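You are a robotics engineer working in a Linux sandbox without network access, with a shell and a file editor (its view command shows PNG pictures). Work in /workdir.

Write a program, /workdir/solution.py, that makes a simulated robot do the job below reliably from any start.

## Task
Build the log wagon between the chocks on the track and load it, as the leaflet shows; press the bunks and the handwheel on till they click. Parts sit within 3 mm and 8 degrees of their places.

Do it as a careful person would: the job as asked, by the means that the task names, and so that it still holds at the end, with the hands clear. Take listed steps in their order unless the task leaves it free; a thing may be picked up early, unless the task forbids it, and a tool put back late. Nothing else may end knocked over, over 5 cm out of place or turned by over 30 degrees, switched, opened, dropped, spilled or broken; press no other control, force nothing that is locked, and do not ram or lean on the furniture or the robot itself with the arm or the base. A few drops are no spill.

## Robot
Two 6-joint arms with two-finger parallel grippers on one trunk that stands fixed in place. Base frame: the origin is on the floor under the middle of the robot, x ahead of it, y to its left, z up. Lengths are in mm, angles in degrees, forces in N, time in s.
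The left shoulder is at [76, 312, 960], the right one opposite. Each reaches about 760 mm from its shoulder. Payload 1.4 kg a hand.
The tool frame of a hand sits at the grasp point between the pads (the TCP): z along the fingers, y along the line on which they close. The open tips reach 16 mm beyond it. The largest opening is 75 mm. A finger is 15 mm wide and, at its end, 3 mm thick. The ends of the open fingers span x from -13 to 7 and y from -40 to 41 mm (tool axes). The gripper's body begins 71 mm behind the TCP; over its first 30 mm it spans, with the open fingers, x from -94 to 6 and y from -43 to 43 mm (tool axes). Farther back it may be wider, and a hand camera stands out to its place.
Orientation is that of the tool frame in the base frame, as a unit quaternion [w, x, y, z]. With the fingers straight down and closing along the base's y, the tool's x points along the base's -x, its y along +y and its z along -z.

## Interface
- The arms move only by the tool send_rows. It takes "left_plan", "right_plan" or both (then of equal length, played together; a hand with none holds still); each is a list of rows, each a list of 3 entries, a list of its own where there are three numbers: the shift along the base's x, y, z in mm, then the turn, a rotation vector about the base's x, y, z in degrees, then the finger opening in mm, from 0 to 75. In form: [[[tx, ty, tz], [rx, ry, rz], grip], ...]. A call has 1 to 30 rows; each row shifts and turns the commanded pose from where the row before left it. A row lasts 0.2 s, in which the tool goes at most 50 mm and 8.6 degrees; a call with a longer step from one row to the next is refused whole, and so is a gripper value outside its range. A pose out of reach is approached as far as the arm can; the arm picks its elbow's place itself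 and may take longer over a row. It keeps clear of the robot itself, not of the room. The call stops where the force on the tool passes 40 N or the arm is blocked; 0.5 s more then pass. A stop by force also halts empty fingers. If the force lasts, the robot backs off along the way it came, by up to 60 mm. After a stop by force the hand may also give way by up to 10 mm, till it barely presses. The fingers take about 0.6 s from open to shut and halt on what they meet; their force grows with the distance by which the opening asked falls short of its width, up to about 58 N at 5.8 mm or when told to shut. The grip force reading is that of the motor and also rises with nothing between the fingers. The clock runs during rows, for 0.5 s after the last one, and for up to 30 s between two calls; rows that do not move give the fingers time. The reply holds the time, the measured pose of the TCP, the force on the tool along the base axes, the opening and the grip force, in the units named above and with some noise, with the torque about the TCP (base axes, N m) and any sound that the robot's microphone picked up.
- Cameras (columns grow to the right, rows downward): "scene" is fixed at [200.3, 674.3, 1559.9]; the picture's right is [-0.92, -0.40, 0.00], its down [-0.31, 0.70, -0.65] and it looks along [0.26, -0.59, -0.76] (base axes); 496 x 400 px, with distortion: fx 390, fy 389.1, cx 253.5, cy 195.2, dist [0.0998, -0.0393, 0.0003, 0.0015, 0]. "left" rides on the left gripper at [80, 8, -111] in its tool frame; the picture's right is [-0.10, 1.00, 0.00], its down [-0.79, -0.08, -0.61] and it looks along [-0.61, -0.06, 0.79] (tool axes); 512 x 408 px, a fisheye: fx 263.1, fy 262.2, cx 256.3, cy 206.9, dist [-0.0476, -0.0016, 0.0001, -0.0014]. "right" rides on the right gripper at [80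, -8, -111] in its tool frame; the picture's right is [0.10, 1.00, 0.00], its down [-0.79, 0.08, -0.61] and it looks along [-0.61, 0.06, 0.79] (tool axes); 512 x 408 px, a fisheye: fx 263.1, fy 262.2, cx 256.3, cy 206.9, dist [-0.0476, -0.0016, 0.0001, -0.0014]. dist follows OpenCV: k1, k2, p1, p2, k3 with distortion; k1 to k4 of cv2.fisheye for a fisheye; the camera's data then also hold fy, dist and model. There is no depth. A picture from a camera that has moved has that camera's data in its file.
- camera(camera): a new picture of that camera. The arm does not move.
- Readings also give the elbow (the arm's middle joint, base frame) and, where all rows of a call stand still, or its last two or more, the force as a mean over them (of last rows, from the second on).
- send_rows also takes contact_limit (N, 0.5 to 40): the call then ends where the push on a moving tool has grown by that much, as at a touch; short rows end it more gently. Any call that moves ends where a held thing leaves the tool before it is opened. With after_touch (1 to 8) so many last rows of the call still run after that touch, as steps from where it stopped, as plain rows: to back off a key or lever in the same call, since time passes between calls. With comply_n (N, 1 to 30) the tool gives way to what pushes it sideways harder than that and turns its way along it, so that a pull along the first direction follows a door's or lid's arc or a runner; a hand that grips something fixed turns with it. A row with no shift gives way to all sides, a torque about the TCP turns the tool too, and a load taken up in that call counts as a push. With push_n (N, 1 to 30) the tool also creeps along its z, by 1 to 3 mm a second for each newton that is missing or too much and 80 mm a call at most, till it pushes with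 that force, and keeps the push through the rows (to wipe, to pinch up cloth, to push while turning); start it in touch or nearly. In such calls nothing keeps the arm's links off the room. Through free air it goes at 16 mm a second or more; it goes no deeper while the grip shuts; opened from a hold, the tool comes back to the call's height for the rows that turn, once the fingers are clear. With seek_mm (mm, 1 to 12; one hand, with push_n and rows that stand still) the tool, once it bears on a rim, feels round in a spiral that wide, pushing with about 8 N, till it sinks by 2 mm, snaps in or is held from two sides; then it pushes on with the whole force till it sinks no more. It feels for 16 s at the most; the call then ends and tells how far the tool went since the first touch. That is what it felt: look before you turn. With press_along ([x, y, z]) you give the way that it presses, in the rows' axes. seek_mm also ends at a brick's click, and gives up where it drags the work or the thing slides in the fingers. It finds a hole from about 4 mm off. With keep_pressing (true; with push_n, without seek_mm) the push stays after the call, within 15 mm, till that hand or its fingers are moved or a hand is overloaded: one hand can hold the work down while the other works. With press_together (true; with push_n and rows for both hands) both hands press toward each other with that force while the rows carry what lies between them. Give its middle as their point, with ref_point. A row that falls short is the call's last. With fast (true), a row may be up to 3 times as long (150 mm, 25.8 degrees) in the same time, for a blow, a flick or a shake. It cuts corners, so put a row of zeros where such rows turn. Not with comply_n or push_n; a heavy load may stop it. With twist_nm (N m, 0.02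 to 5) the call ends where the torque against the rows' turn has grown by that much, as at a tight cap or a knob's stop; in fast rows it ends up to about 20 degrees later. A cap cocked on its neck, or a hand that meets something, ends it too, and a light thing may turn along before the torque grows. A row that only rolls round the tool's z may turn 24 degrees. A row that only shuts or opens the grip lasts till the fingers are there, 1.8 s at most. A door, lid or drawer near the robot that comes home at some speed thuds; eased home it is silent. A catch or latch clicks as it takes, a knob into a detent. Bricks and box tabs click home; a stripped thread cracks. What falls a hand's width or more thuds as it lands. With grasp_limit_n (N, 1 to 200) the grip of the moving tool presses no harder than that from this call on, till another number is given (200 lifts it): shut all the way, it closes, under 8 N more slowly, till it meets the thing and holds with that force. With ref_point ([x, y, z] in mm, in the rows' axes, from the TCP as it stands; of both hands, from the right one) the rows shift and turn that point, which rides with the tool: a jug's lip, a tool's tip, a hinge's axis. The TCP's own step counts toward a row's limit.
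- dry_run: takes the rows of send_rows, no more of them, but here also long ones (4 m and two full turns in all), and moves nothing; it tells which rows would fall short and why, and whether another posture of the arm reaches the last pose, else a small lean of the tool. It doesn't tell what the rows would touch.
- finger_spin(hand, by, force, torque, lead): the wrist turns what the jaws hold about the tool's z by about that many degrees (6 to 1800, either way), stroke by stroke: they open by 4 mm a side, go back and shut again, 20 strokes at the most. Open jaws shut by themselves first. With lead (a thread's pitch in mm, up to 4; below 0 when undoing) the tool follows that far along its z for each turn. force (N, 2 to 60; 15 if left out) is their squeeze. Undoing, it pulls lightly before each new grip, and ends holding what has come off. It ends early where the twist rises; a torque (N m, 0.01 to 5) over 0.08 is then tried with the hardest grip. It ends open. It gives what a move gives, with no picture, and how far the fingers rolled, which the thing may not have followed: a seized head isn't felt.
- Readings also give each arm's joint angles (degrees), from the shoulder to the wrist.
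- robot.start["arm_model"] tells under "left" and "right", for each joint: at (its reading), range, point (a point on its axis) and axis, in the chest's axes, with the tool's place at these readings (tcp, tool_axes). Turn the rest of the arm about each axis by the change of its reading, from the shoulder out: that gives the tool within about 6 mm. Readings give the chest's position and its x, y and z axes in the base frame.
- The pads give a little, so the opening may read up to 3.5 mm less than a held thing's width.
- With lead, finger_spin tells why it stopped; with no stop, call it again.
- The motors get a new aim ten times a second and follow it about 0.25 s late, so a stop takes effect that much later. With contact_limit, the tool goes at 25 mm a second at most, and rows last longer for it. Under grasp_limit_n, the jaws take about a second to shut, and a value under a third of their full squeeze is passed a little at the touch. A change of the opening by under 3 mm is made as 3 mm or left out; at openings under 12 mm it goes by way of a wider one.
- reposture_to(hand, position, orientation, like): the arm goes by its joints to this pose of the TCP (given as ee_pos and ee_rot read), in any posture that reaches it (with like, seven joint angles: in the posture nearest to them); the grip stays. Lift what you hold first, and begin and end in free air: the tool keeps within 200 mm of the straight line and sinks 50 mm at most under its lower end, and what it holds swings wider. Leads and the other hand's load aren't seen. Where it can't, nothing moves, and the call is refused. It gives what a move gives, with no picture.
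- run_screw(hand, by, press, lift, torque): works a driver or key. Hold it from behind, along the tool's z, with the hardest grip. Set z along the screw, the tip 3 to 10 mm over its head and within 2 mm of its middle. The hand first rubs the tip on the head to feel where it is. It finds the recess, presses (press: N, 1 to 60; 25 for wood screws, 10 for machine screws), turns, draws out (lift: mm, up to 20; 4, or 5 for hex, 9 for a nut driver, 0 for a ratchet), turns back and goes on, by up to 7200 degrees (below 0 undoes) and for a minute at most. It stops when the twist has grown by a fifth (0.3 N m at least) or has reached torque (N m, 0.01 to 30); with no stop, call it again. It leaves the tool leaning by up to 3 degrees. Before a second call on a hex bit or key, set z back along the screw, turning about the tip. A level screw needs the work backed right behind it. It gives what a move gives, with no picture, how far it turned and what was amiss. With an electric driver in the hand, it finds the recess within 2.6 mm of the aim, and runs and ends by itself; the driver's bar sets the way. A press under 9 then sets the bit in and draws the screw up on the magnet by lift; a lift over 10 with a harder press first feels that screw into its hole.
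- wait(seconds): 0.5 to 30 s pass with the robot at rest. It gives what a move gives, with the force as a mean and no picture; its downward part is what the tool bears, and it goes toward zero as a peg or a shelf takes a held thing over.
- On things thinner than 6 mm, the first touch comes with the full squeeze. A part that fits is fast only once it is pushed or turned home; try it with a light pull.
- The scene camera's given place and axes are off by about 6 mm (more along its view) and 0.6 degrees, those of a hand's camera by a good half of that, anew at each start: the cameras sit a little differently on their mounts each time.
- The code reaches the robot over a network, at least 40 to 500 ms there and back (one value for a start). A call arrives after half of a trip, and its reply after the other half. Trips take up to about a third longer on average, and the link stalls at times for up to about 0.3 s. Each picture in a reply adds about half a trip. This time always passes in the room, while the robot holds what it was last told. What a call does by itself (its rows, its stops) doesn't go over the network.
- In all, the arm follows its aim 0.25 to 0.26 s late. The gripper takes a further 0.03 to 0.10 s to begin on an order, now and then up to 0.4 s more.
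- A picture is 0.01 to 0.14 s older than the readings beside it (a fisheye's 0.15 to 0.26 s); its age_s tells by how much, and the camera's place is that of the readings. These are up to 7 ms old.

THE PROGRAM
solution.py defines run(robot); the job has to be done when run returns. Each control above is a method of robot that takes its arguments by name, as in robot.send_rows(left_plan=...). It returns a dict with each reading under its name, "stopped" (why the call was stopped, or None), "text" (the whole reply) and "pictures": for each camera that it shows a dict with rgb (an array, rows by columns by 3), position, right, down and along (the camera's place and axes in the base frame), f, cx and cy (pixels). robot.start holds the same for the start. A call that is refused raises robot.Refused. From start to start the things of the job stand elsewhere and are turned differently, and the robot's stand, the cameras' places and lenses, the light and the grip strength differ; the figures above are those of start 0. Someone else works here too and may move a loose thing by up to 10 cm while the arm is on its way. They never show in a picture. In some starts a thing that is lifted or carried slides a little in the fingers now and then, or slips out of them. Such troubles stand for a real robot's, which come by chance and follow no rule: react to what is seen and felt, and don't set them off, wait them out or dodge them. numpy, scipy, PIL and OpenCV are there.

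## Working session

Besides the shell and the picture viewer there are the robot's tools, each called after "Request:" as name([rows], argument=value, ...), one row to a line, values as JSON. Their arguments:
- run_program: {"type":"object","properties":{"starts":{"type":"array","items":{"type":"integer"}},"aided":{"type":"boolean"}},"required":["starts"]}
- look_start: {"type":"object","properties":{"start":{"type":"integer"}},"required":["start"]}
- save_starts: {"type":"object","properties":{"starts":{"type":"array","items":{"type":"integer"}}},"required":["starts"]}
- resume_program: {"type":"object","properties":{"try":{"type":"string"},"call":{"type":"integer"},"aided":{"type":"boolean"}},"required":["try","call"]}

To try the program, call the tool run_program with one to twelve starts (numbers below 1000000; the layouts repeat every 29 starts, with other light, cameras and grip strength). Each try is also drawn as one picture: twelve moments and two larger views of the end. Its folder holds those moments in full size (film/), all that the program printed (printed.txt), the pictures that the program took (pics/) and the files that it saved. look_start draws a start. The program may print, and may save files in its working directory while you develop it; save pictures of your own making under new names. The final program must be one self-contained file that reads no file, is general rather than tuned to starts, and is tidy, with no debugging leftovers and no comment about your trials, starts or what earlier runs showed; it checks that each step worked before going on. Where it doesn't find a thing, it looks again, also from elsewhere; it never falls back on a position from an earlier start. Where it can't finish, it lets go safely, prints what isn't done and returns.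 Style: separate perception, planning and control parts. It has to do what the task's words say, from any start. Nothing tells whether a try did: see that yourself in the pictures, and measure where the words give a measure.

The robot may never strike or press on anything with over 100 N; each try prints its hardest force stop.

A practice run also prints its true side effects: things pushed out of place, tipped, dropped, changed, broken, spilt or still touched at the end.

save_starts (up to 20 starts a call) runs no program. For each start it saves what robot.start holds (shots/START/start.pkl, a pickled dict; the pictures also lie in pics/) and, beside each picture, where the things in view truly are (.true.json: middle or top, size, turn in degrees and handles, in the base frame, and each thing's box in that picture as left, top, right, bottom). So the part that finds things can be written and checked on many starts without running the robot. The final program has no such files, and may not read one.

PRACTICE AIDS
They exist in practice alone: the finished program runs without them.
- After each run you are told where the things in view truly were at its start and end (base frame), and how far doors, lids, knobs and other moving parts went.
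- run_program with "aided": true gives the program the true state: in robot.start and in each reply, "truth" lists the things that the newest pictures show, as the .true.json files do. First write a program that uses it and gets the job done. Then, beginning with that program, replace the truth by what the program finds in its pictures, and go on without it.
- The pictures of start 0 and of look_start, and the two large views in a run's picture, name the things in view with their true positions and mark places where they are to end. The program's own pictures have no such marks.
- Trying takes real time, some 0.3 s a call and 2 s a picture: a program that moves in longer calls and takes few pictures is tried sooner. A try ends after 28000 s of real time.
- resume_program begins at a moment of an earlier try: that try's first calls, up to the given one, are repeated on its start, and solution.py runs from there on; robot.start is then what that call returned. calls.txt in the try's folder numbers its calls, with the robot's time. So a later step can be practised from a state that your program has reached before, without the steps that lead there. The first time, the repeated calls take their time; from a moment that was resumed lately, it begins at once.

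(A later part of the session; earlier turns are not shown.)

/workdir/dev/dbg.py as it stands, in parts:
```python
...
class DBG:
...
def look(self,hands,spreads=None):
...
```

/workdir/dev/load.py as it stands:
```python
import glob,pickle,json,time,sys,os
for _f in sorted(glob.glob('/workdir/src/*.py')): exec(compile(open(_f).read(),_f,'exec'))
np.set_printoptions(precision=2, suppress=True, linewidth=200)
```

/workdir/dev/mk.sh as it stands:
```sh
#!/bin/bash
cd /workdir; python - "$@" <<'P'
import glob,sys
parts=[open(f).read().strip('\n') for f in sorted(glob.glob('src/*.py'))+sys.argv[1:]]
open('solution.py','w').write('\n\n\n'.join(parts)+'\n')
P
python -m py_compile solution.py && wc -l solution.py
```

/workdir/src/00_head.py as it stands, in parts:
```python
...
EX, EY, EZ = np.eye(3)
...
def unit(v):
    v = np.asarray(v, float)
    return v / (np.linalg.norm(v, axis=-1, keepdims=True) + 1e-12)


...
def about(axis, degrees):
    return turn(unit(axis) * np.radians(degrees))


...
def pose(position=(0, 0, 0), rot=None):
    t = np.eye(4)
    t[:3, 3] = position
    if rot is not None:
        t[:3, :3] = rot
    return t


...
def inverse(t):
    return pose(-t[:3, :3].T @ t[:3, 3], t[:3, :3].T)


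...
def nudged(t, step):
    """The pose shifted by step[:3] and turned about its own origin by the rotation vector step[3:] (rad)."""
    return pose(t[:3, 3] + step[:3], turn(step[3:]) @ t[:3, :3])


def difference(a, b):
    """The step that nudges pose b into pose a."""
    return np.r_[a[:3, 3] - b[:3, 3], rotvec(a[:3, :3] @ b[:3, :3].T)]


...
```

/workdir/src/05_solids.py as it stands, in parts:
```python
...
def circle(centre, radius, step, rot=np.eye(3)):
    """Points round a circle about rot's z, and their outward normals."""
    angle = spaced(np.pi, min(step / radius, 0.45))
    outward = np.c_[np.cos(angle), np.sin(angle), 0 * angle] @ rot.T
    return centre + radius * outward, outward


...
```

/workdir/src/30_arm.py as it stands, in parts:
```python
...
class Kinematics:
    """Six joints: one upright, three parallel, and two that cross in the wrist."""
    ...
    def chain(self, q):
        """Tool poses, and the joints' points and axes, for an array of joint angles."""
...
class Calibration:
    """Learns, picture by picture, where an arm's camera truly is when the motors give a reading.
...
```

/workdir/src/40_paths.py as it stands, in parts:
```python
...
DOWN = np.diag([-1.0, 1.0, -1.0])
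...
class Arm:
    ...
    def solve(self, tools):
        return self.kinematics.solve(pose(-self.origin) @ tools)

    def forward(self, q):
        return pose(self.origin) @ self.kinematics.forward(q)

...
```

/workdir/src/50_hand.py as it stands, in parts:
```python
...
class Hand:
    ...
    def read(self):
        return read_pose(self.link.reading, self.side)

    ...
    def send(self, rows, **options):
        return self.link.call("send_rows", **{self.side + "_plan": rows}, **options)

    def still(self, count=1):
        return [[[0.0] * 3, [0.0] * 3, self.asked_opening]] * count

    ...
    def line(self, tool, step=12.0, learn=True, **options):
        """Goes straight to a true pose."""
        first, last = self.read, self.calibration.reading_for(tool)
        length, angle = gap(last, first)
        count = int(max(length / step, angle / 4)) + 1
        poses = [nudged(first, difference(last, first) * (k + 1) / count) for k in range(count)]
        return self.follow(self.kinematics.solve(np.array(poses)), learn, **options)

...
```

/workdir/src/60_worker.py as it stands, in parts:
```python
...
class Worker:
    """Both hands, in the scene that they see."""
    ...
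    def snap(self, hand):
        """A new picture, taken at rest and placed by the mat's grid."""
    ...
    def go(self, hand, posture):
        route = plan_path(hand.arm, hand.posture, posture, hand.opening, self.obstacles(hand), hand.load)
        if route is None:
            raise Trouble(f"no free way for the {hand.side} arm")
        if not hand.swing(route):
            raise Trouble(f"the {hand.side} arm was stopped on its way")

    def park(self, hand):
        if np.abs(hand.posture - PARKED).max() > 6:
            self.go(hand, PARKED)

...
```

```bash
cd /workdir && sed -n '/checkpoint survey/,$p' runs/015_start4/log.txt | cut -c1-190
```

```text
[36 21s] == checkpoint survey call 36
[36 21s] TRANSFER wheelset right cost 0.96 [-0.13  0.18 -0.97] [ 0.42  0.16 -0.89]
[39 21s]   look 039 right share 0.90 innov [ 0.33  0.29 -1.25 -0.22  0.04 -0.05] doubt 0.27
[39 21s]       wheelset 0.62/204 own moved [ 0.16 -0.01  0.43  0.02  0.02  0.49] at [278.26 -58.77 764.03]
[48 22s]   look 048 right share 0.83 innov [-0.21  0.05 -0.71  0.04  0.    0.07] doubt 0.24
[48 22s]       wheelset 0.68/183 own moved [ 0.07  0.07 -0.68 -0.5  -0.39 -0.24] at [278.33 -58.7  763.35]
[57 22s]   look 057 right share 0.91 innov [-0.67  0.03 -0.62 -0.15  0.11  0.04] doubt 0.25
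[57 22s]       wheelset 0.68/162 own moved [ 0.22  0.3  -1.31 -0.04 -0.6  -0.09] at [275.57 -62.68 788.36]
[57 22s] held 4.7
[68 23s]   look 067 right share 0.87 innov [-0.47 -1.61 -4.07 -0.39  0.14  0.07] doubt 0.21
[68 23s]   look 068 left share 0.85 innov [ 1.09 -0.53 -2.69  0.57 -0.59 -0.41] doubt 0.68
[68 23s]       wheelset 0.71/164 0.64/138 own moved [-0.09 -0.26  0.5   0.29  0.52  0.61] at [421.1  146.84 788.93]
[76 24s]   look 075 right share 0.89 innov [-0.22  0.74  1.23  0.08 -0.29  0.15] doubt 0.20
[76 24s]   look 076 left share 0.85 innov [-0.28 -0.03 -0.39 -0.02  0.01  0.  ] doubt 0.54
[76 24s]       wheelset 0.69/163 0.63/156 own moved [-0.12  0.2   0.23 -0.17 -0.07 -0.37] at [424.43 151.37 799.58]
[84 25s]   look 083 right share 0.89 innov [-0.34  0.19 -0.22 -0.08  0.07 -0.07] doubt 0.20
[84 25s]   look 084 left share 0.85 innov [-0.12 -0.02  0.05 -0.03 -0.05  0.01] doubt 0.50
[84 25s]       wheelset 0.70/164 0.70/157 own moved [ 0.05 -0.08 -0.02  0.08  0.13  0.18] at [423.05 147.49 793.36]
[92 26s]   look 091 right share 0.88 innov [-0.28 -0.23 -1.2  -0.06  0.1  -0.04] doubt 0.20
[92 26s]   look 092 left share 0.84 innov [-0.1  -0.01  0.02 -0.04 -0.03  0.02] doubt 0.49
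[92 26s]       wheelset 0.70/164 0.64/157 own moved [-0.04  0.01 -0.01  0.01 -0.11  0.02] at [422.85 147.8  793.7 ]
[92 26s] align (np.float64(2.0852507213028773), np.float64(0.33634663378889823))
[92 26s]     step [ -1.07   1.49 -10.02] [ 3.3  5.3 -1.2]
[93 26s]     step [ 1.69 -0.63 -7.84] [-2.1 -2.6  0.2]
[94 26s]     step [ 0.85  0.78 -5.57] [0.6 0.3 0.3]
[95 26s]     step [-0.23  0.71 -2.57] [-5.  -5.3  0.3]
[96 26s]     step [ 1.27 -0.75  0.43] [ 0.4 -0.1  1. ]
[98 26s]   look 097 right share 0.88 innov [ 1.89 -1.1   1.02  0.01 -0.05 -0.14] doubt 0.20
[98 26s]   look 098 left share 0.84 innov [-0.07  0.23 -0.04  0.05 -0.05  0.08] doubt 0.49
[98 26s]       wheelset 0.71/164 0.66/137 own moved [ 0.25 -0.06 -0.56 -0.02  0.03 -0.05] at [421.96 148.8  784.64]
[98 26s] before release [ 0.53  0.22  0.98 -0.01 -0.25 -0.21]
[102 27s]   look 101 right share 0.87 innov [-2.14  1.25 -1.    0.03  0.12  0.28] doubt 0.22
[102 27s]   look 102 left share 0.83 innov [-0.15 -0.22 -0.11 -0.09  0.05 -0.02] doubt 0.48
[102 27s]       wheelset 0.67/210 0.65/198 own moved [-1.26  0.37 -1.58 -2.15  0.    0.21] at [422.36 150.03 783.1 ]
[102 27s] RESULT wheelset [-0.72  0.58 -0.61 -2.16 -0.25  0.  ] [-52.72   0.58  41.39]
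[102 27s] TRANSFER wheelset right cost 0.13 [ 0.33  0.01 -0.94] [ 0.34 -0.   -0.94]
[106 28s]   look 106 right share 0.97 innov [ 0.03  0.32 -0.13 -0.04 -0.04  0.14] doubt 0.23
[106 28s]       wheelset 0.64/212 own moved [-0.18 -0.09  0.45 -0.    0.1  -0.07] at [ 296.07 -163.4   768.58]
[113 28s]   look 113 right share 0.93 innov [ 0.49 -1.18 -0.26  0.03  0.03 -0.25] doubt 0.21
[113 28s]       wheelset 0.68/186 own moved [-0.34  0.13  0.26  0.   -0.05  0.22] at [ 295.73 -163.27  768.85]
[119 28s]   look 119 right share 0.96 innov [-0.46 -0.34 -0.52 -0.05  0.2  -0.01] doubt 0.22
[119 28s]       wheelset 0.67/163 own moved [-1.07  0.28  0.52 -0.02  0.38 -0.05] at [ 294.19 -164.17  791.41]
[119 28s] held 4.7
[130 31s]   look 129 right share 0.84 innov [ 0.99 -1.42 -1.68 -0.02  0.01 -0.05] doubt 0.19
[130 31s]   look 130 left share 0.00 innov [ 0.11 -0.35  0.22 -0.11 -0.05 -0.03] doubt 1.75
[130 31s]       wheelset 0.71/163 0.00/170 own moved [ 0.27  0.04 -0.45 -0.03  0.12 -0.08] at [420.95  43.12 791.55]
[138 32s]   look 137 right share 0.84 innov [-0.45  0.95  0.8   0.06 -0.14  0.1 ] doubt 0.19
[138 32s]   look 138 left share 0.00 innov [-0.05  0.02 -0.09  0.    0.04  0.01] doubt 1.67
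[138 32s]       wheelset 0.71/162 0.00/165 own moved [-0.01  0.03 -0.31 -0.04 -0.35 -0.11] at [421.37  45.79 796.52]
[146 33s]   look 145 right share 0.86 innov [ 0.2  -0.13  0.3   0.    0.03 -0.04] doubt 0.18
[146 33s]   look 146 left share 0.00 innov [-0.02  0.01 -0.05 -0.01  0.01  0.01] doubt 1.67
[146 33s]       wheelset 0.71/163 0.00/167 own moved [ 0.01 -0.09 -0.18  0.03 -0.16  0.08] at [420.72  43.89 794.24]
[154 34s]   look 153 right share 0.87 innov [-0.37  0.1  -0.84  0.02  0.06 -0.04] doubt 0.18
[154 34s]   look 154 left share 0.00 innov [ 0.03  0.06  0.02  0.01 -0.    0.01] doubt 1.61
[154 34s]       wheelset 0.70/164 0.00/167 own moved [-0.09  0.06  0.61  0.01  0.59  0.03] at [420.92  44.24 792.37]
[154 34s] align (np.float64(2.9104768048436047), np.float64(1.065648005762128))
[154 34s]     step [ 0.83  1.27 -8.52] [ 3.8  4.8 -2.3]
[155 34s]     step [ 2.03  0.12 -5.55] [-3.7 -4.2  0.1]
[156 34s]     step [-1.63 -0.04 -3.48] [-4.3 -4.5 -0.7]
[157 34s]     step [ 0.46 -1.66 -0.93] [-1.2 -3.4  0.4]
[158 34s]     step [-1.06  0.61  0.74] [-4.5 -3.9 -0.3]
[160 35s]   look 159 right share 0.84 innov [-0.46  0.71  1.25  0.   -0.08  0.16] doubt 0.18
[160 35s]   look 160 left share 0.00 innov [-0.05  0.1  -0.1   0.03  0.01  0.  ] doubt 1.59
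[160 35s]       wheelset 0.71/163 0.00/166 own moved [ 0.09  0.01 -0.27 -0.03 -0.17 -0.08] at [422.18  45.63 784.59]
[160 35s] before release [-0.17  0.43  0.76 -0.98 -0.76 -0.13]
[164 36s]   look 163 right share 0.86 innov [ 0.12 -0.72 -1.51 -0.09  0.2  -0.11] doubt 0.20
[164 36s]   look 164 left share 0.00 innov [-0.    0.13 -0.04  0.01  0.    0.02] doubt 1.57
[164 36s]       wheelset 0.69/205 0.00/177 own moved [-0.03  0.06 -0.35  0.09 -0.   -0.43] at [422.19  45.8  784.29]
[164 36s] RESULT wheelset [-0.2   0.49  0.41 -0.89 -0.75 -0.56] [51.8   0.49 42.41]
[164 36s] == checkpoint wheels call 164
[164 36s] TRANSFER frame left cost 0.00 [ 0.17 -0.02 -0.98] [ 0.   -0.18 -0.98]
[168 37s]   look 168 left share 0.96 innov [ 1.9   0.45  1.9  -0.17 -0.24  0.41] doubt 0.24
[168 37s]       frame 0.81/492 own moved [ 0.12 -0.25 -0.18 -0.14  0.15  0.02] at [387.79 398.49 749.72]
[177 37s]   look 177 left share 0.95 innov [ 0.02 -0.51  0.27 -0.18 -0.05 -0.07] doubt 0.22
[177 37s]       frame 0.80/428 own moved [ 0.08  0.09  0.07  0.23 -0.06  0.09] at [387.87 398.58 749.8 ]
[186 38s]   look 186 left share 0.96 innov [-0.56  0.45 -1.32  0.11  0.19  0.01] doubt 0.23
[186 38s]       frame 0.76/419 own moved [-0.27 -0.27 -0.28  0.63 -0.08 -0.01] at [384.33 396.44 777.4 ]
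[186 38s] held 13.4
[197 42s]   look 196 left share 0.96 innov [ 1.55  4.05 -0.86  1.31 -0.54  0.08] doubt 0.23
[197 42s]   look 197 right share 0.93 innov [ 0.75  0.85 -1.86 -0.28 -0.1   0.  ] doubt 0.25
[197 42s]       frame 0.77/409 0.59/416 own moved [-0.03  0.28 -0.   -0.56 -0.06  0.09] at [422.03 102.98 789.11]
[205 43s]   look 204 left share 0.97 innov [ 0.73  0.87 -0.16  0.14 -0.05  0.07] doubt 0.22
[205 43s]   look 205 right share 0.92 innov [-0.08  0.05 -0.05 -0.01 -0.04 -0.02] doubt 0.23
[205 43s]       frame 0.76/409 0.64/363 own moved [ 0.01 -0.05  0.08  0.07  0.01 -0.  ] at [422.43  97.02 791.95]
[213 44s]   look 212 left share 0.96 innov [-0.27 -0.64  0.57 -0.15 -0.02 -0.07] doubt 0.22
[213 44s]   look 213 right share 0.93 innov [-0.09 -0.01 -0.13 -0.03 -0.03 -0.03] doubt 0.22
[213 45s]       frame 0.77/402 0.64/372 own moved [-0.04 -0.02 -0.    0.01 -0.01  0.02] at [424.04  94.11 793.55]
[221 46s]   look 220 left share 0.97 innov [ 0.09  0.19  0.12 -0.02 -0.04  0.01] doubt 0.22
[221 46s]   look 221 right share 0.94 innov [-0.11  0.02 -0.04  0.06  0.04  0.  ] doubt 0.22
[221 46s]       frame 0.76/406 0.63/365 own moved [ 0.02  0.02 -0.01  0.01 -0.   -0.02] at [421.66  96.9  791.26]
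[221 46s] align (np.float64(0.6177865866605988), np.float64(0.20115397519512104))
[221 46s]     step [  0.33   0.49 -16.87] [ 1.6 -1.  -1.5]
[222 46s]     step [ -2.22  -0.97 -14.09] [-4.5  2.1 -1. ]
[223 46s]     step [ 1.84  0.38 -9.74] [-1.6  1.5  0.2]
[224 46s]     step [-0.56 -0.22 -6.47] [-3.9  2.2 -0.8]
[225 46s]     step [-0.29  0.99 -3.63] [-4.8  3.6 -1.3]
[226 46s]     step [-1.93 -0.46 -1.86] [-4.7  1.9 -0.3]
[227 46s]     step [-0.53  0.71 -0.95] [1.1 0.1 4.4]
[228 46s]     step [-0.48  0.49 -0.28] [-2.6  1.9  2.3]
[230 48s]   look 229 left share 0.96 innov [ 0.12 -0.07  1.36 -0.07 -0.06 -0.01] doubt 0.21
[230 48s]   look 230 right share 0.93 innov [-0.01 -0.07 -0.08 -0.02  0.02 -0.02] doubt 0.22
[230 48s]       frame 0.76/383 0.58/411 own moved [-0.04  0.17 -0.11 -0.37 -0.06  0.06] at [422.81  96.76 776.14]
[230 48s] before release [ 0.61  0.79  1.76 -1.04  0.34  0.41]
[236 49s]   look 235 left share 0.97 innov [-0.1   0.21 -1.37  0.13  0.07  0.08] doubt 0.23
[236 49s]   look 236 right share 0.93 innov [-0.16  0.16  0.22  0.   -0.01  0.  ] doubt 0.22
[236 49s]       frame 0.76/431 0.61/415 own moved [-0.17  0.38 -1.14  1.58 -0.29 -0.37] at [423.11  96.88 774.96]
[236 49s] RESULT frame [0.44 1.18 0.62 0.54 0.05 0.04] [ 0.44  1.18 33.12]
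[236 49s] == checkpoint frame call 236
```

```bash
cd /workdir && cat > dev/ex10.py <<'E'
def run(robot):
    DBG.robot=robot; DBG.quiet=9; DBG.keep=False; w=Worker(robot); rng=np.random.default_rng(1); out={}
    for h,p,yaw in ((w.left,(400,180,850),-20),(w.right,(340,-60,850),35)):
        rec=[]
        if h is w.right:
            k=Calibration.ORIGIN; h.calibration.state[k]=w.left.calibration.state[k]; h.calibration.covariance[k,k]=w.left.calibration.covariance[k,k]+np.eye(3)
        w.go(h,h.arm.solve(pose(np.array(p)+[0,0,40],about(EZ,yaw)@about(EY,-20)@DOWN))); w.look([h])
        w.go(h,h.arm.solve(pose(p,about(EZ,yaw)@about(EY,-20)@DOWN))); w.look([h])
        cmd=np.zeros(6)
        for k in range(160):
            size=rng.choice([0.3,1,2,4,8]); n=int(rng.choice([1,1,4])); d=np.r_[unit(rng.normal(size=3)-cmd[:3]/15)*size,np.zeros(3)]
            if k%4==3: d[3:]=rng.normal(size=3)*0.6-cmd[3:]*0.5
            cmd=cmd+d
            r=h.send([[(d[:3]/n).tolist(),(d[3:]/n).tolist(),75]]*n+h.still(2))
            e=dict(d=d,n=n,read=h.read,F=h.force,T=np.array(r[h.side+'_torque']),text=r['text'] if k<2 else '',keys={a:b for a,b in r.items() if a not in('pictures','text')})
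            if k>=90:
                v=w.snap(h); e.update(cam=v.pose,cov=v.covariance,share=v.share,read2=h.read)
            rec.append(e)
        out[h.side]=dict(rec=rec,state=h.calibration.state,mount=h.calibration.mount); w.park(h)
    pickle.dump((out,{k:v for k,v in robot.start.items() if k!='pictures'}),open('rec.pkl','wb'))
E
dev/mk.sh dev/dbg.py dev/ex10.py
```

```text
1889 solution.py
```

Request:
run_program(starts=[4,13])

```text
start 4: the program ran to its end; ended at 553 s after 470 calls; force stops 0; side effects: none; picture: runs/016_start4/film.png
truly, at the start (base frame, mm): wheelset middle [292.0, -56.0, 764.0], turned 33.0 degrees; wheelset middle [310.0, -160.0, 768.0], turned -88.0 degrees; wagon frame middle [401.0, 402.0, 785.0], turned -5.0 degrees; knuckle coupler middle [426.0, 312.0, 756.0], turned -95.0 degrees; knuckle coupler middle [490.0, 286.0, 756.0], turned -42.0 degrees; stake middle [272.0, 325.0, 783.0], turned -95.0 degrees; stake middle [309.0, 321.0, 783.0], turned -95.0 degrees; stake middle [346.0, 318.0, 783.0], turned -95.0 degrees; stake middle [383.0, 315.0, 783.0], turned -95.0 degrees; log middle [506.0, -169.0, 765.0], turned -88.0 degrees; log middle [450.0, -170.0, 765.0], turned -88.0 degrees; log middle [394.0, -172.0, 765.0], turned -88.0 degrees; log bunk middle [272.0, -230.0, 757.0], turned 98.0 degrees; log bunk middle [313.0, -292.0, 755.0], turned 78.0 degrees; brake handwheel middle [627.0, 332.0, 748.0], turned -155.0 degrees; chocked track middle [435.0, 100.0, 758.0], turned -90.0 degrees
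truly, at the end (base frame, mm): wheelset middle [292.0, -56.0, 764.0], turned 33.0 degrees; wheelset middle [310.0, -160.0, 768.0], turned -88.0 degrees; wagon frame middle [401.0, 402.0, 785.0], turned -5.0 degrees; knuckle coupler middle [426.0, 312.0, 756.0], turned -95.0 degrees; knuckle coupler middle [490.0, 286.0, 756.0], turned -42.0 degrees; stake middle [272.0, 325.0, 783.0], turned -95.0 degrees; stake middle [309.0, 321.0, 783.0], turned -95.0 degrees; stake middle [346.0, 318.0, 783.0], turned -95.0 degrees; stake middle [383.0, 315.0, 783.0], turned -95.0 degrees; log middle [506.0, -169.0, 765.0], turned -88.0 degrees; log middle [450.0, -170.0, 765.0], turned -88.0 degrees; log middle [394.0, -172.0, 765.0], turned -88.0 degrees; log bunk middle [272.0, -230.0, 757.0], turned 98.0 degrees; log bunk middle [313.0, -292.0, 755.0], turned 78.0 degrees; brake handwheel middle [627.0, 332.0, 748.0], turned -155.0 degrees; wagon frame board middle [398.0, 362.0, 752.0], turned -95.0 degrees

start 13: the program ran to its end; ended at 519 s after 470 calls; force stops 0; side effects: none; picture: runs/016_start13/film.png
truly, at the start (base frame, mm): wheelset middle [392.0, -69.0, 764.0], turned 51.0 degrees; wheelset middle [412.0, -172.0, 768.0], turned -90.0 degrees; wagon frame middle [500.0, 412.0, 785.0], turned -4.0 degrees; knuckle coupler middle [449.0, 292.0, 756.0], turned 177.0 degrees; knuckle coupler middle [582.0, 283.0, 756.0], turned -40.0 degrees; stake middle [372.0, 333.0, 783.0], turned -94.0 degrees; stake middle [408.0, 331.0, 783.0], turned -94.0 degrees; stake middle [445.0, 328.0, 783.0], turned -94.0 degrees; stake middle [482.0, 325.0, 783.0], turned -94.0 degrees; log middle [607.0, -186.0, 765.0], turned -90.0 degrees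; log middle [551.0, -186.0, 765.0], turned -90.0 degrees; log middle [495.0, -186.0, 765.0], turned -90.0 degrees; log bunk middle [411.0, -226.0, 757.0], turned -90.0 degrees; log bunk middle [371.0, -300.0, 756.0], turned -164.0 degrees; brake handwheel middle [647.0, 331.0, 750.0], turned 100.0 degrees; wheel and log board middle [493.0, -186.0, 748.0], turned -90.0 degrees
truly, at the end (base frame, mm): wheelset middle [392.0, -69.0, 764.0], turned 51.0 degrees; wheelset middle [412.0, -172.0, 768.0], turned -90.0 degrees; wagon frame middle [500.0, 412.0, 785.0], turned -4.0 degrees; knuckle coupler middle [449.0, 292.0, 756.0], turned 177.0 degrees; knuckle coupler middle [582.0, 283.0, 756.0], turned -40.0 degrees; stake middle [372.0, 333.0, 783.0], turned -94.0 degrees; stake middle [408.0, 331.0, 783.0], turned -94.0 degrees; stake middle [445.0, 328.0, 783.0], turned -94.0 degrees; stake middle [482.0, 325.0, 783.0], turned -94.0 degrees; log middle [607.0, -186.0, 765.0], turned -90.0 degrees; log middle [551.0, -186.0, 765.0], turned -90.0 degrees; log middle [495.0, -186.0, 765.0], turned -90.0 degrees; log bunk middle [411.0, -226.0, 757.0], turned -90.0 degrees; log bunk middle [371.0, -300.0, 756.0], turned -164.0 degrees; brake handwheel middle [647.0, 331.0, 750.0], turned 100.0 degrees; wagon frame board middle [497.0, 372.0, 752.0], turned -94.0 degrees
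```

```bash
cd /workdir && cat > dev/ident.py <<'E'
exec(open('/workdir/dev/load.py').read())
def J(K,q):
    t,p,a=K.chain(q); return np.c_[np.cross(a,t[:3,3]-p)/1000,a]   # rows: joints
def load(run,side):
    out,start=pickle.load(open(run+'/rec.pkl','rb')); K=Kinematics(start,side); rec=out[side]['rec']
    q=np.array([K.solve(e['read']) for e in rec]); tau=np.array([J(K,qq)@np.r_[e['F'],e['T']] for qq,e in zip(q,rec)])
    t=K.forward(q[0]); N=[]
    for i,e in enumerate(rec):
        if i: t=nudged(t,np.r_[e['d'][:3],np.radians(e['d'][3:])])
        N.append(t)
    return K,rec,q,tau,np.array(N),out[side]
if __name__=='__main__':
  for run in('runs/016_start4','runs/016_start13'):
    for side in('left','right'):
        K,rec,q,tau,N,o=load(run,side); a=K.solve(N)
        print(run,side,'q',q[0]); 
        if run[-1]=='4' and side=='left': print(rec[0]['text'])
        for j in range(6):
            e=a[:,j]-q[:,j]; A=np.c_[tau[:,j],np.ones(len(e)),np.arange(len(e))/160]; c=np.linalg.lstsq(A,e,rcond=None)[0]
            print(j,'e range %.2f'%(np.percentile(e,95)-np.percentile(e,5)),'tau pct',np.percentile(tau[:,j],[2,10,50,90,98]),'slope deg/Nm %.3f drift %.3f resid %.3f'%(c[0],c[2],(e-A@c).std()))
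E
python dev/ident.py
```

```text
runs/016_start4 left q [ 19.05  17.62 114.39  24.2   89.93   0.21]
time_s: 6.4
left_ee_pos: [417.9, 176.4, 854.8]
left_ee_rot: [0.203, 0.16, 0.965, -0.035]
left_wrist_force: [-0.6, 0.2, 2.0]
left_mean force: [-0.89, -0.33, 1.4]
left_torque: [0.04, 0.04, 0.01]
left_opening: 75.0
left_finger_force: 0.1
left_joint angles: [19.1, 17.5, 0.0, 114.5, 24.2, 90.1, 0.3]
left_elbow: [154.1, 267.1, 1212.2]
right_ee_pos: [268.7, -60.4, 985.9]
right_ee_rot: [0.006, -0.004, 1.0, 0.0]
right_wrist_force: [-0.3, -0.7, -1.1]
right_mean force: [-0.28, -0.58, -0.34]
right_torque: [-0.01, 0.01, 0.0]
right_opening: 75.0
right_finger_force: 0.1
right_joint angles: [43.7, 16.5, 0.0, 84.2, 78.9, 90.5, 43.2]
right_elbow: [128.1, -234.0, 1213.0]
left joints allow a turn about the tool's z of: [120.0, -120.0]
chest position: [0.1, 0.2, 960.2]
chest axes: [[1.0, 0.0, 0.0], [0.0, 1.0, 0.0], [0.0, 0.0, 1.0]]
0 e range 0.38 tau pct [-0.35 -0.2   0.    0.22  0.39] slope deg/Nm -0.024 drift 0.128 resid 0.117
1 e range 0.94 tau pct [-0.62 -0.33  0.12  0.58  0.72] slope deg/Nm 0.022 drift -0.327 resid 0.264
2 e range 1.00 tau pct [-1.39 -1.09  0.02  1.13  1.44] slope deg/Nm -0.155 drift 0.278 resid 0.271
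3 e range 1.52 tau pct [-0.95 -0.81 -0.1   0.79  0.89] slope deg/Nm 0.279 drift 0.072 resid 0.503
4 e range 1.06 tau pct [-0.17 -0.1   0.    0.1   0.15] slope deg/Nm 0.085 drift 0.060 resid 0.328
5 e range 1.28 tau pct [-0.07 -0.06  0.    0.05  0.08] slope deg/Nm -6.495 drift -0.079 resid 0.304
runs/016_start4 right q [ 40.02  20.78 111.47  25.31  92.04   5.99]
0 e range 0.40 tau pct [-0.5  -0.26  0.01  0.29  0.42] slope deg/Nm -0.088 drift -0.156 resid 0.117
1 e range 0.84 tau pct [-0.61 -0.38  0.1   0.63  0.78] slope deg/Nm 0.071 drift 0.103 resid 0.269
2 e range 1.00 tau pct [-1.37 -1.14 -0.04  1.27  1.52] slope deg/Nm -0.116 drift 0.217 resid 0.251
3 e range 1.47 tau pct [-0.99 -0.79 -0.06  0.83  1.  ] slope deg/Nm 0.219 drift -0.387 resid 0.435
4 e range 1.13 tau pct [-0.18 -0.13 -0.02  0.11  0.22] slope deg/Nm -0.472 drift -0.105 resid 0.359
5 e range 1.22 tau pct [-0.09 -0.06  0.    0.06  0.08] slope deg/Nm -5.263 drift -0.084 resid 0.318
runs/016_start13 left q [ 19.15  17.72 115.2   27.23  89.66   1.68]
0 e range 0.40 tau pct [-0.43 -0.22  0.03  0.24  0.37] slope deg/Nm -0.097 drift 0.218 resid 0.101
1 e range 0.73 tau pct [-0.54 -0.38  0.1   0.61  0.79] slope deg/Nm 0.011 drift -0.225 resid 0.224
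2 e range 0.79 tau pct [-1.3  -1.14  0.03  1.25  1.55] slope deg/Nm -0.133 drift 0.363 resid 0.181
3 e range 1.30 tau pct [-0.93 -0.79 -0.04  0.83  1.04] slope deg/Nm 0.209 drift -0.087 resid 0.421
4 e range 1.20 tau pct [-0.18 -0.13 -0.01  0.11  0.17] slope deg/Nm -0.458 drift 0.319 resid 0.390
5 e range 1.20 tau pct [-0.07 -0.05  0.    0.05  0.1 ] slope deg/Nm -5.860 drift 0.221 resid 0.297
runs/016_start13 right q [ 39.81  19.49 113.32  27.48  90.52   4.89]
0 e range 0.35 tau pct [-0.39 -0.22  0.02  0.28  0.42] slope deg/Nm -0.054 drift -0.169 resid 0.092
1 e range 0.70 tau pct [-0.59 -0.39  0.08  0.61  0.8 ] slope deg/Nm 0.035 drift -0.022 resid 0.219
2 e range 0.84 tau pct [-1.37 -1.08 -0.02  1.27  1.55] slope deg/Nm -0.105 drift 0.280 resid 0.215
3 e range 1.63 tau pct [-0.94 -0.77 -0.09  0.91  1.01] slope deg/Nm 0.252 drift -0.383 resid 0.477
4 e range 1.09 tau pct [-0.21 -0.13  0.    0.11  0.18] slope deg/Nm -0.202 drift -0.208 resid 0.322
5 e range 0.99 tau pct [-0.08 -0.05  0.    0.06  0.09] slope deg/Nm -4.252 drift -0.037 resid 0.268
```

```bash
cd /workdir && cat > /tmp/t2.py <<'E'
__name__='x'
exec(open('/workdir/dev/ident.py').read())
run,side='runs/016_start4','left'
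K,rec,q,tau,N,o=load(run,side); a=K.solve(N); e=a-q; e-=e.mean(0)
F=np.array([r['keys'][side+'_mean force'] for r in rec]); T=np.array([r['T'] for r in rec]); dq=np.diff(q,axis=0,prepend=q[:1])
da=np.diff(a,axis=0,prepend=a[:1])
for i in range(20,60): print(i,'%.1f'%np.linalg.norm(rec[i]['d'][:3]),rec[i]['n'],'da',da[i],'dq',dq[i],'e',e[i],'F',F[i])
for name,X in(('e',e),('sign dq',np.sign(dq)*(abs(dq)>0.06))):
    A=np.c_[X,np.ones(len(X))]; c=np.linalg.lstsq(A,np.c_[F,T],rcond=None)[0]; print(name); print(c.T); print('resid',(np.c_[F,T]-A@c).std(0),np.c_[F,T].std(0))
E
python /tmp/t2.py
```

```text
20 4.0 1 da [-0.11  0.45  0.42 -0.87 -0.04 -0.1 ] dq [-0.14  0.29  0.35 -0.52  0.08  0.08] e [-0.01  0.64 -0.23 -0.57 -0.21  0.17] F [-0.8  -0.47  1.68]
21 2.0 1 da [-0.24 -0.3   0.31 -0.01 -0.1  -0.22] dq [-0.22 -0.03  0.33 -0.3  -0.09 -0.2 ] e [-0.03  0.37 -0.26 -0.28 -0.22  0.15] F [ 0.08 -0.47  1.4 ]
22 0.3 4 da [-0.03  0.06 -0.05 -0.01 -0.01 -0.02] dq [-0.06  0.17 -0.15  0.01  0.    0.07] e [-0.    0.26 -0.15 -0.29 -0.23  0.06] F [-3.12  0.51  0.62]
23 4.0 4 da [-0.22  0.81 -0.91  0.09 -0.15 -0.1 ] dq [-0.15  0.72 -0.67 -0.3   0.   -0.06] e [-0.07  0.35 -0.39  0.1  -0.38  0.01] F [-3.05  0.9   0.07]
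24 4.0 1 da [ 0.39 -0.14 -0.6   0.75  0.16  0.36] dq [ 0.39 -0.07 -0.68  0.17  0.11  0.11] e [-0.07  0.28 -0.3   0.67 -0.33  0.26] F [-2.18  1.01 -0.56]
25 2.0 1 da [-0.26  0.13  0.13 -0.27 -0.11 -0.24] dq [-0.26  0.04  0.03  0.02 -0.21 -0.09] e [-0.08  0.37 -0.2   0.39 -0.22  0.11] F [0.45 0.14 1.08]
26 2.0 1 da [-0.31  0.01  0.13 -0.14 -0.13 -0.28] dq [-0.21 -0.02  0.07 -0.01  0.07  0.03] e [-0.18  0.4  -0.15  0.26 -0.42 -0.2 ] F [-0.02 -0.38  1.31]
27 0.3 1 da [-0.25  0.27 -0.43  0.47 -0.82 -0.7 ] dq [-0.33  0.39 -0.28 -0.01 -0.81 -0.52] e [-0.1   0.28 -0.29  0.74 -0.43 -0.38] F [-2.94  0.69  0.29]
28 0.3 4 da [ 0.05  0.   -0.   -0.    0.02  0.04] dq [ 0.    0.03 -0.07  0.04  0.    0.  ] e [-0.05  0.25 -0.22  0.7  -0.41 -0.34] F [-2.9   0.5   0.02]
29 8.0 4 da [ 1.01  0.86  0.04 -0.89  0.4   0.92] dq [ 0.83  0.71  0.01 -0.17 -0.01  0.14] e [ 0.12  0.39 -0.2  -0.02  0.    0.44] F [-0.46  0.73  1.66]
30 2.0 1 da [-0.09 -0.28 -0.11  0.38 -0.04 -0.08] dq [-0.09 -0.04 -0.08  0.14 -0.01  0.05] e [ 0.13  0.15 -0.22  0.22 -0.02  0.32] F [0.39 0.02 0.06]
31 8.0 1 da [-1.18 -1.14  0.17  1.15 -1.35 -1.21] dq [-1.07 -0.94  0.26  0.77 -1.04 -0.38] e [ 0.02 -0.05 -0.31  0.61 -0.33 -0.51] F [ 0.48 -1.01 -1.79]
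32 4.0 4 da [ 0.21 -0.62 -0.07  0.69  0.08  0.19] dq [ 0.17 -0.46 -0.26  0.84  0.   -0.06] e [ 0.05 -0.21 -0.13  0.46 -0.25 -0.26] F [ 0.55 -0.26 -1.79]
33 0.3 4 da [ 0.04  0.03 -0.04  0.    0.02  0.04] dq [ 0.05 -0.08  0.09 -0.12  0.06  0.16] e [ 0.04 -0.1  -0.25  0.59 -0.3  -0.37] F [ 1.12 -0.46 -1.64]
34 8.0 4 da [ 1.24  0.25 -0.73  0.46  0.49  1.13] dq [ 1.44  0.06 -0.64  0.28  0.1   0.45] e [-0.16  0.09 -0.34  0.77  0.09  0.31] F [-0.71  0.61 -0.88]
35 4.0 4 da [-0.58 -0.26  0.43 -0.52 -0.08 -0.52] dq [-0.43  0.06 -0.23  0.31 -0.04 -0.17] e [-0.31 -0.22  0.32 -0.06  0.05 -0.04] F [ 0.8  -0.54 -0.67]
36 1.0 1 da [-0.04  0.09  0.12 -0.21 -0.02 -0.04] dq [0. 0. 0. 0. 0. 0.] e [-0.35 -0.13  0.45 -0.28  0.04 -0.08] F [ 0.29 -0.57 -0.27]
37 2.0 4 da [ 0.29 -0.14 -0.05  0.18  0.12  0.26] dq [ 0.08 -0.03  0.02 -0.01 -0.08  0.1 ] e [-0.15 -0.24  0.38 -0.08  0.23  0.08] F [ 1.17 -0.35 -0.19]
38 4.0 1 da [-0.35  0.56  0.05 -0.61 -0.14 -0.32] dq [-0.26  0.36 -0.05 -0.29  0.05 -0.04] e [-0.24 -0.04  0.48 -0.4   0.04 -0.2 ] F [-3.64  0.73  0.57]
39 2.0 4 da [-0.33  0.02  0.35 -0.44 -0.55 -1.05] dq [-0.33 -0.03  0.99 -0.44 -0.06 -0.65] e [-0.24  0.01 -0.16 -0.4  -0.46 -0.6 ] F [ 1.99 -0.9   0.41]
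40 8.0 4 da [-0.89 -1.19  0.42  0.78 -0.36 -0.82] dq [-0.92 -0.83  0.15 -0.01 -0.27 -0.9 ] e [-0.22 -0.34  0.12  0.39 -0.55 -0.52] F [ 3.46 -1.31 -0.86]
41 8.0 1 da [ 1.06  0.26 -1.24  0.95  0.43  0.97] dq [ 1.08  0.01 -1.03  0.63  0.08  0.1 ] e [-0.23 -0.08 -0.09  0.71 -0.2   0.35] F [-0.99  0.67 -1.48]
42 0.3 1 da [ 0.01  0.01 -0.07  0.06  0.01  0.01] dq [ 0.   -0.01 -0.01  0.02  0.    0.  ] e [-0.22 -0.07 -0.15  0.75 -0.2   0.36] F [-0.87  0.72 -1.31]
43 0.3 4 da [ 0.44 -0.5   0.89 -1.05  1.45  1.62] dq [ 0.26 -0.42  0.88 -0.02  0.74  1.31] e [-0.04 -0.15 -0.13 -0.28  0.51  0.67] F [ 3.99 -1.18 -0.39]
44 1.0 1 da [-0.08  0.02  0.18 -0.2  -0.03 -0.07] dq [-0.1  -0.1   0.36 -0.27 -0.02  0.02] e [-0.02 -0.03 -0.32 -0.21  0.5   0.57] F [ 3.3  -1.29 -0.73]
45 2.0 1 da [ 0.01  0.09  0.37 -0.46  0.    0.01] dq [ 0.    0.04  0.05 -0.09  0.    0.  ] e [-0.01  0.02  0.01 -0.59  0.5   0.58] F [ 3.11 -1.06 -0.62]
46 2.0 1 da [ 0.14  0.18  0.22 -0.4   0.06  0.13] dq [ 0.16 -0.    0.39 -0.38  0.04  0.03] e [-0.02  0.2  -0.16 -0.61  0.52  0.68] F [ 2.81 -0.83 -0.01]
47 4.0 1 da [-0.37  0.81 -0.77 -0.08 -0.76 -1.23] dq [-0.32  0.49 -0.33 -0.3  -0.17 -0.05] e [-0.08  0.52 -0.6  -0.39 -0.07 -0.5 ] F [-3.36  1.15  0.43]
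48 4.0 1 da [ 0.41 -0.67  0.68 -0.01  0.17  0.37] dq [ 0.45 -0.15  0.25 -0.09  0.11  0.08] e [-0.11  0.   -0.17 -0.32 -0.02 -0.21] F [ 2.6  -0.43 -0.06]
49 1.0 4 da [ 0.16  0.02 -0.08  0.05  0.07  0.14] dq [-0.08  0.01  0.02 -0.07 -0.17 -0.18] e [ 0.13  0.01 -0.26 -0.19  0.22  0.12] F [ 0.87 -0.39  0.08]
50 8.0 1 da [-0.51 -0.9   2.1  -1.2  -0.21 -0.46] dq [-0.3  -0.78  1.89 -1.08  0.06  0.05] e [-0.08 -0.1  -0.05 -0.32 -0.05 -0.4 ] F [ 2.86 -1.51 -0.7 ]
51 8.0 1 da [-0.82  1.82 -3.58  2.89 -1.38 -0.43] dq [-1.1   1.14 -2.96  1.66 -1.26 -0.47] e [ 0.19  0.58 -0.67  0.91 -0.17 -0.36] F [-3.34  0.47  0.15]
52 0.3 1 da [-0.    0.05 -0.09  0.04 -0.   -0.  ] dq [ 0.16  0.23 -0.32  0.22  0.16  0.13] e [ 0.03  0.4  -0.44  0.73 -0.33 -0.49] F [-3.26  0.86  0.04]
53 0.3 1 da [-0.02  0.02  0.05 -0.06 -0.01 -0.02] dq [-0.01  0.02 -0.02  0.01 -0.   -0.  ] e [ 0.01  0.4  -0.37  0.66 -0.33 -0.5 ] F [-2.99  1.14  0.18]
54 0.3 1 da [ 0.05 -0.01  0.02 -0.01  0.02  0.04] dq [-0.03  0.01  0.02 -0.14  0.01 -0.03] e [ 0.09  0.38 -0.37  0.78 -0.32 -0.42] F [-3.61  1.21  0.03]
55 0.3 1 da [ 0.03 -0.79  1.3  -1.6   0.07  0.35] dq [-0.22 -0.14  0.77 -0.18 -0.25 -0.04] e [ 0.34 -0.27  0.16 -0.63  0.   -0.04] F [ 3.04 -1.42 -0.35]
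56 4.0 1 da [-0.13 -0.38 -0.5   0.88 -0.05 -0.12] dq [-0.04 -0.25 -0.42 -0.03 -0.01 -0.04] e [ 0.24 -0.39  0.08  0.28 -0.04 -0.12] F [ 0.72 -0.53 -1.81]
57 2.0 4 da [ 0.29 -0.17  0.28 -0.11  0.12  0.26] dq [ 0.41 -0.07 -0.16  0.21  0.09  0.02] e [ 0.12 -0.5   0.52 -0.04 -0.01  0.12] F [ 3.04 -0.75 -0.82]
58 0.3 1 da [-0.01  0.06 -0.06 -0.   -0.   -0.01] dq [-0.02 -0.01  0.01 -0.   -0.01 -0.01] e [ 0.13 -0.43  0.45 -0.05 -0.01  0.12] F [ 3.05 -0.94 -0.62]
59 8.0 1 da [ 1.84  0.68 -1.33  0.96  1.95  1.09] dq [ 1.78  0.07 -0.5   0.13  1.53  0.59] e [ 0.19  0.19 -0.37  0.79  0.41  0.63] F [-1.66  1.16 -1.08]
e
[[-3.16 -7.71 -3.03 -1.25  0.85  0.48  0.15]
 [ 1.09  2.75  1.28  0.66 -0.07  0.15 -0.07]
 [ 0.45  2.98  1.47 -0.32 -0.11  0.26 -0.32]
 [ 0.02 -0.02 -0.03 -0.03 -0.06  0.03  0.  ]
 [ 0.01 -0.02 -0.05 -0.07  0.02  0.    0.  ]
 [ 0.08 -0.   -0.01 -0.   -0.04 -0.04 -0.  ]]
resid [1.62 0.59 0.46 0.02 0.03 0.02] [2.4  0.88 0.77 0.03 0.04 0.03]
sign dq
[[ 0.11 -1.47  1.4   0.44  0.06 -0.01  0.25]
 [ 0.17  0.53 -0.49 -0.15 -0.01  0.02 -0.1 ]
 [ 0.06  0.64  0.27 -0.19 -0.06 -0.   -0.28]
 [-0.    0.    0.01 -0.   -0.01  0.01  0.  ]
 [ 0.    0.    0.01 -0.01  0.    0.    0.  ]
 [-0.   -0.01 -0.01 -0.   -0.01 -0.01 -0.  ]]
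resid [1.44 0.53 0.59 0.03 0.04 0.03] [2.4  0.88 0.77 0.03 0.04 0.03]
```

```bash
cd /workdir && cat > /tmp/t2.py <<'E'
__name__='x'
exec(open('/workdir/dev/ident.py').read())
ims=[]
for run,side in(('runs/016_start4','left'),('runs/016_start13','right')):
    K,rec,q,tau,N,o=load(run,side); a=K.solve(N); e=a-q; e-=e.mean(0)
    F=np.array([r['keys'][side+'_mean force'] for r in rec]); T=np.array([r['T'] for r in rec]); dq=np.diff(q,axis=0,prepend=q[:1])
    t3=[];t4=[]
    for qq,f,t in zip(q,F,T):
        Jp=J(K,qq)[:,:3]; t3.append(np.linalg.solve(Jp[:3].T,Jp.T@Jp@f)); t4.append(J(K,qq)[3:,3:]@t)
    t3=np.c_[t3,t4]
    for j in range(6):
        for X,sx in((dq,1.5),(e,1.2)):
            im=np.full((200,200,3),255,np.uint8); s=np.abs(t3[:,j]).max()
            for x,y in zip(X[:,j],t3[:,j]): cv2.circle(im,(int(100+x/sx*95),int(100-y/s*95)),2,(200,0,0),-1)
            cv2.line(im,(100,0),(100,200),(0,0,0)); cv2.line(im,(0,100),(200,100),(0,0,0)); cv2.putText(im,'%d %s %.2f'%(j,'dq' if X is dq else 'e',s),(3,14),0,0.45,(0,0,255)); ims.append(im)
cv2.imwrite('v/a.png',np.vstack([np.hstack(ims[k:k+12:2]) for k in(0,1,12,13)]))
E
python /tmp/t2.py
```

```text
(no output)
```

View /workdir/v/a.png

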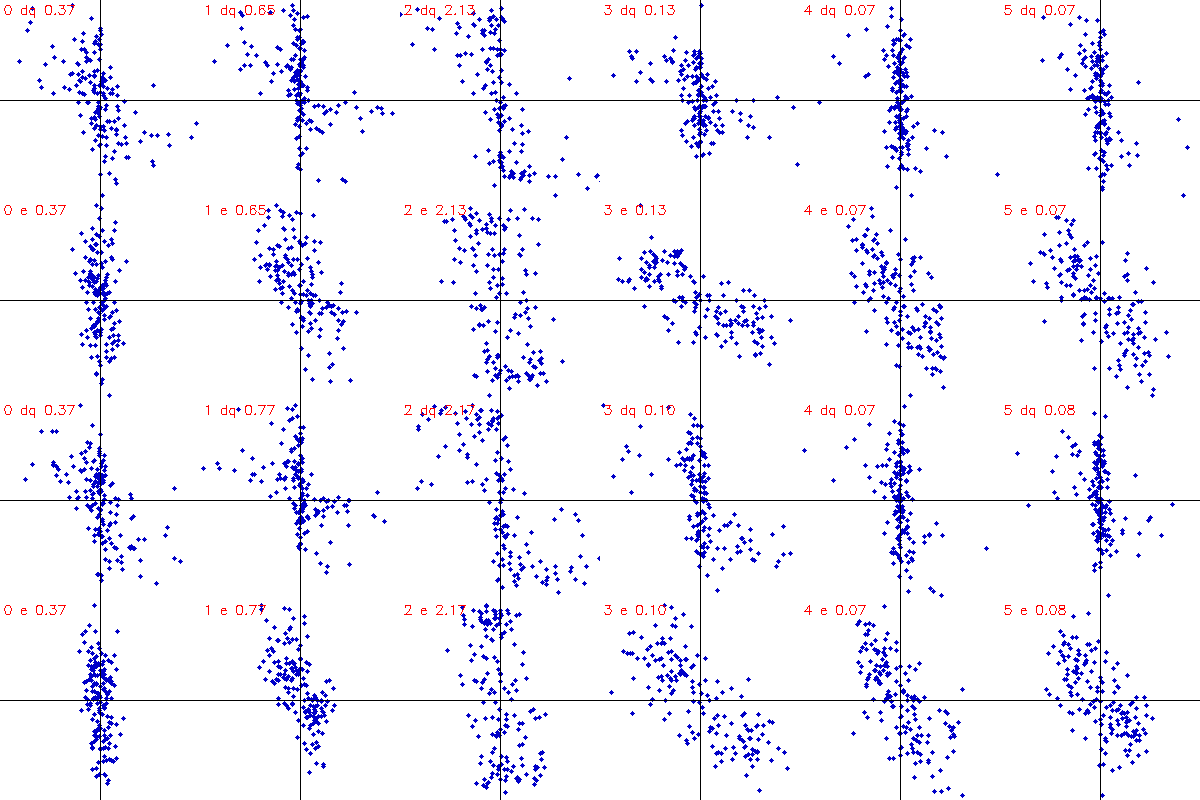

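```bash
cd /workdir && cat > /tmp/t2.py <<'E'
__name__='x'
exec(open('/workdir/dev/ident.py').read())
ims=[]
for run,side in(('runs/016_start4','left'),('runs/016_start13','right'),('runs/016_start13','left'),('runs/016_start4','right')):
    K,rec,q,tau,N,o=load(run,side)
    F=np.array([r['keys'][side+'_mean force'] for r in rec]); T=np.array([r['T'] for r in rec])
    P=np.array([r['read'][:3,3] for r in rec]); off=P-N[:,:3,3]; n=np.array([r['n'] for r in rec]); size=np.array([np.linalg.norm(r['d'][:3]) for r in rec]); rot=np.array([np.linalg.norm(r['d'][3:]) for r in rec])
    X=np.c_[F,T]; dX=np.diff(X,axis=0); dO=np.diff(off,axis=0); C=np.linalg.lstsq(dX,dO,rcond=None)[0]; nz=off-X@C; nz-=nz.mean(0); d=np.diff(nz,axis=0)
    print(run,side,'std',nz.std(0),'autocorr',[round(float((nz[k:]*nz[:-k]).mean()/(nz*nz).mean()),2) for k in(1,2,3,4,6,10)])
    for nn in(1,4): print('  n',nn,' '.join('%.1f: %.2f'%(s,np.sqrt((d[(n[1:]==nn)&(abs(size[1:]-s)<.01)&(rot[1:]==0)]**2).mean())) for s in(0.3,1,2,4,8)),'rot: %.2f'%np.sqrt((d[(n[1:]==nn)&(rot[1:]>0)]**2).mean()))
    im=np.full((250,1300,3),255,np.uint8)
    for k,c in enumerate(((0,0,255),(0,160,0),(255,0,0))): cv2.polylines(im,[np.c_[np.arange(160)*8,125-nz[:,k]*30].astype(np.int32)],False,c,1,cv2.LINE_AA)
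    for i in range(160): cv2.line(im,(i*8,249),(i*8,249-int(size[i]*4)),(0,0,0) if n[i]==1 else (200,0,200),2)
    ims.append(im)
    # true pose
    S=[i for i in range(160) if 'cam' in rec[i]]; D=np.array([difference(rec[i]['cam']@inverse(o['mount']),rec[i]['read2']) for i in S]); D[:,3:]*=57.3
    A=np.c_[X[S],np.ones(len(S))]; c=np.linalg.lstsq(A,D,rcond=None)[0]; print('  true-read std',D.std(0),'after F,T',(D-A@c).std(0)); print(c[:3,:3].T)
    dq=np.diff(q,axis=0,prepend=q[:1]); 
    for b in(0.02,0.05,0.1,0.2):
        s=np.zeros(6); H=[]
        for x in dq: s=np.clip(s+x,-b,b); H.append(s/b)
        A=np.c_[np.array(H)[S],np.ones(len(S))]; c=np.linalg.lstsq(A,D,rcond=None)[0]; print('   play',b,(D-A@c).std(0))
cv2.imwrite('v/a.png',np.vstack(ims))
E
python /tmp/t2.py
```

```text
runs/016_start4 left std [1.28 0.83 0.66] autocorr [0.53, 0.33, 0.29, 0.24, 0.09, -0.01]
  n 1 0.3: 0.48 1.0: 0.62 2.0: 0.84 4.0: 0.99 8.0: 1.27 rot: 1.05
  n 4 0.3: 0.59 1.0: 1.15 2.0: 0.78 4.0: 1.10 8.0: 1.18 rot: 0.92
  true-read std [0.34 0.89 0.38 0.07 0.06 0.13] after F,T [0.22 0.61 0.19 0.06 0.05 0.1 ]
[[ 0.23  0.66  0.13]
 [ 0.71  1.92  0.28]
 [-0.09 -0.01  0.29]]
   play 0.02 [0.25 0.59 0.23 0.05 0.04 0.09]
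   play 0.05 [0.22 0.47 0.17 0.05 0.04 0.08]
   play 0.1 [0.18 0.32 0.2  0.04 0.04 0.06]
   play 0.2 [0.15 0.25 0.24 0.05 0.04 0.05]
runs/016_start13 right std [0.93 0.91 0.62] autocorr [0.61, 0.35, 0.17, 0.1, 0.02, -0.04]
  n 1 0.3: 0.57 1.0: 0.54 2.0: 0.66 4.0: 0.60 8.0: 0.78 rot: 0.90
  n 4 0.3: 0.45 1.0: 0.79 2.0: 0.74 4.0: 0.69 8.0: 0.87 rot: 0.81
  true-read std [0.5  0.6  0.3  0.1  0.1  0.13] after F,T [0.39 0.44 0.17 0.06 0.07 0.1 ]
[[ 0.68 -0.76  0.06]
 [-0.8   0.91  0.1 ]
 [-0.03 -0.03  0.21]]
   play 0.02 [0.39 0.41 0.18 0.07 0.07 0.09]
   play 0.05 [0.33 0.31 0.17 0.07 0.07 0.07]
   play 0.1 [0.21 0.19 0.19 0.06 0.06 0.04]
   play 0.2 [0.22 0.2  0.22 0.07 0.07 0.05]
runs/016_start13 left std [1.05 0.81 0.52] autocorr [0.5, 0.35, 0.27, 0.17, 0.08, 0.12]
  n 1 0.3: 0.59 1.0: 0.62 2.0: 0.57 4.0: 1.02 8.0: 0.71 rot: 1.01
  n 4 0.3: 0.53 1.0: 0.42 2.0: 0.85 4.0: 0.95 8.0: 1.04 rot: 0.98
  true-read std [0.35 0.8  0.32 0.08 0.08 0.13] after F,T [0.22 0.51 0.11 0.06 0.05 0.09]
[[ 0.19  0.56  0.18]
 [ 0.56  1.69  0.04]
 [-0.09 -0.03  0.24]]
   play 0.02 [0.24 0.52 0.21 0.07 0.05 0.09]
   play 0.05 [0.19 0.35 0.17 0.07 0.04 0.06]
   play 0.1 [0.16 0.21 0.15 0.05 0.04 0.05]
   play 0.2 [0.14 0.19 0.19 0.05 0.05 0.05]
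runs/016_start4 right std [0.95 1.1  0.85] autocorr [0.62, 0.36, 0.2, 0.12, 0.12, 0.05]
  n 1 0.3: 0.62 1.0: 0.54 2.0: 0.62 4.0: 0.97 8.0: 0.84 rot: 1.03
  n 4 0.3: 0.55 1.0: 1.03 2.0: 0.90 4.0: 0.85 8.0: 0.91 rot: 0.94
  true-read std [0.53 0.61 0.43 0.07 0.07 0.11] after F,T [0.39 0.47 0.12 0.06 0.05 0.1 ]
[[ 0.63 -0.72  0.  ]
 [-0.75  0.79  0.09]
 [-0.08 -0.05  0.31]]
   play 0.02 [0.38 0.44 0.23 0.06 0.05 0.09]
   play 0.05 [0.32 0.37 0.2  0.06 0.04 0.07]
   play 0.1 [0.23 0.26 0.16 0.05 0.04 0.05]
   play 0.2 [0.22 0.22 0.19 0.05 0.05 0.06]
```

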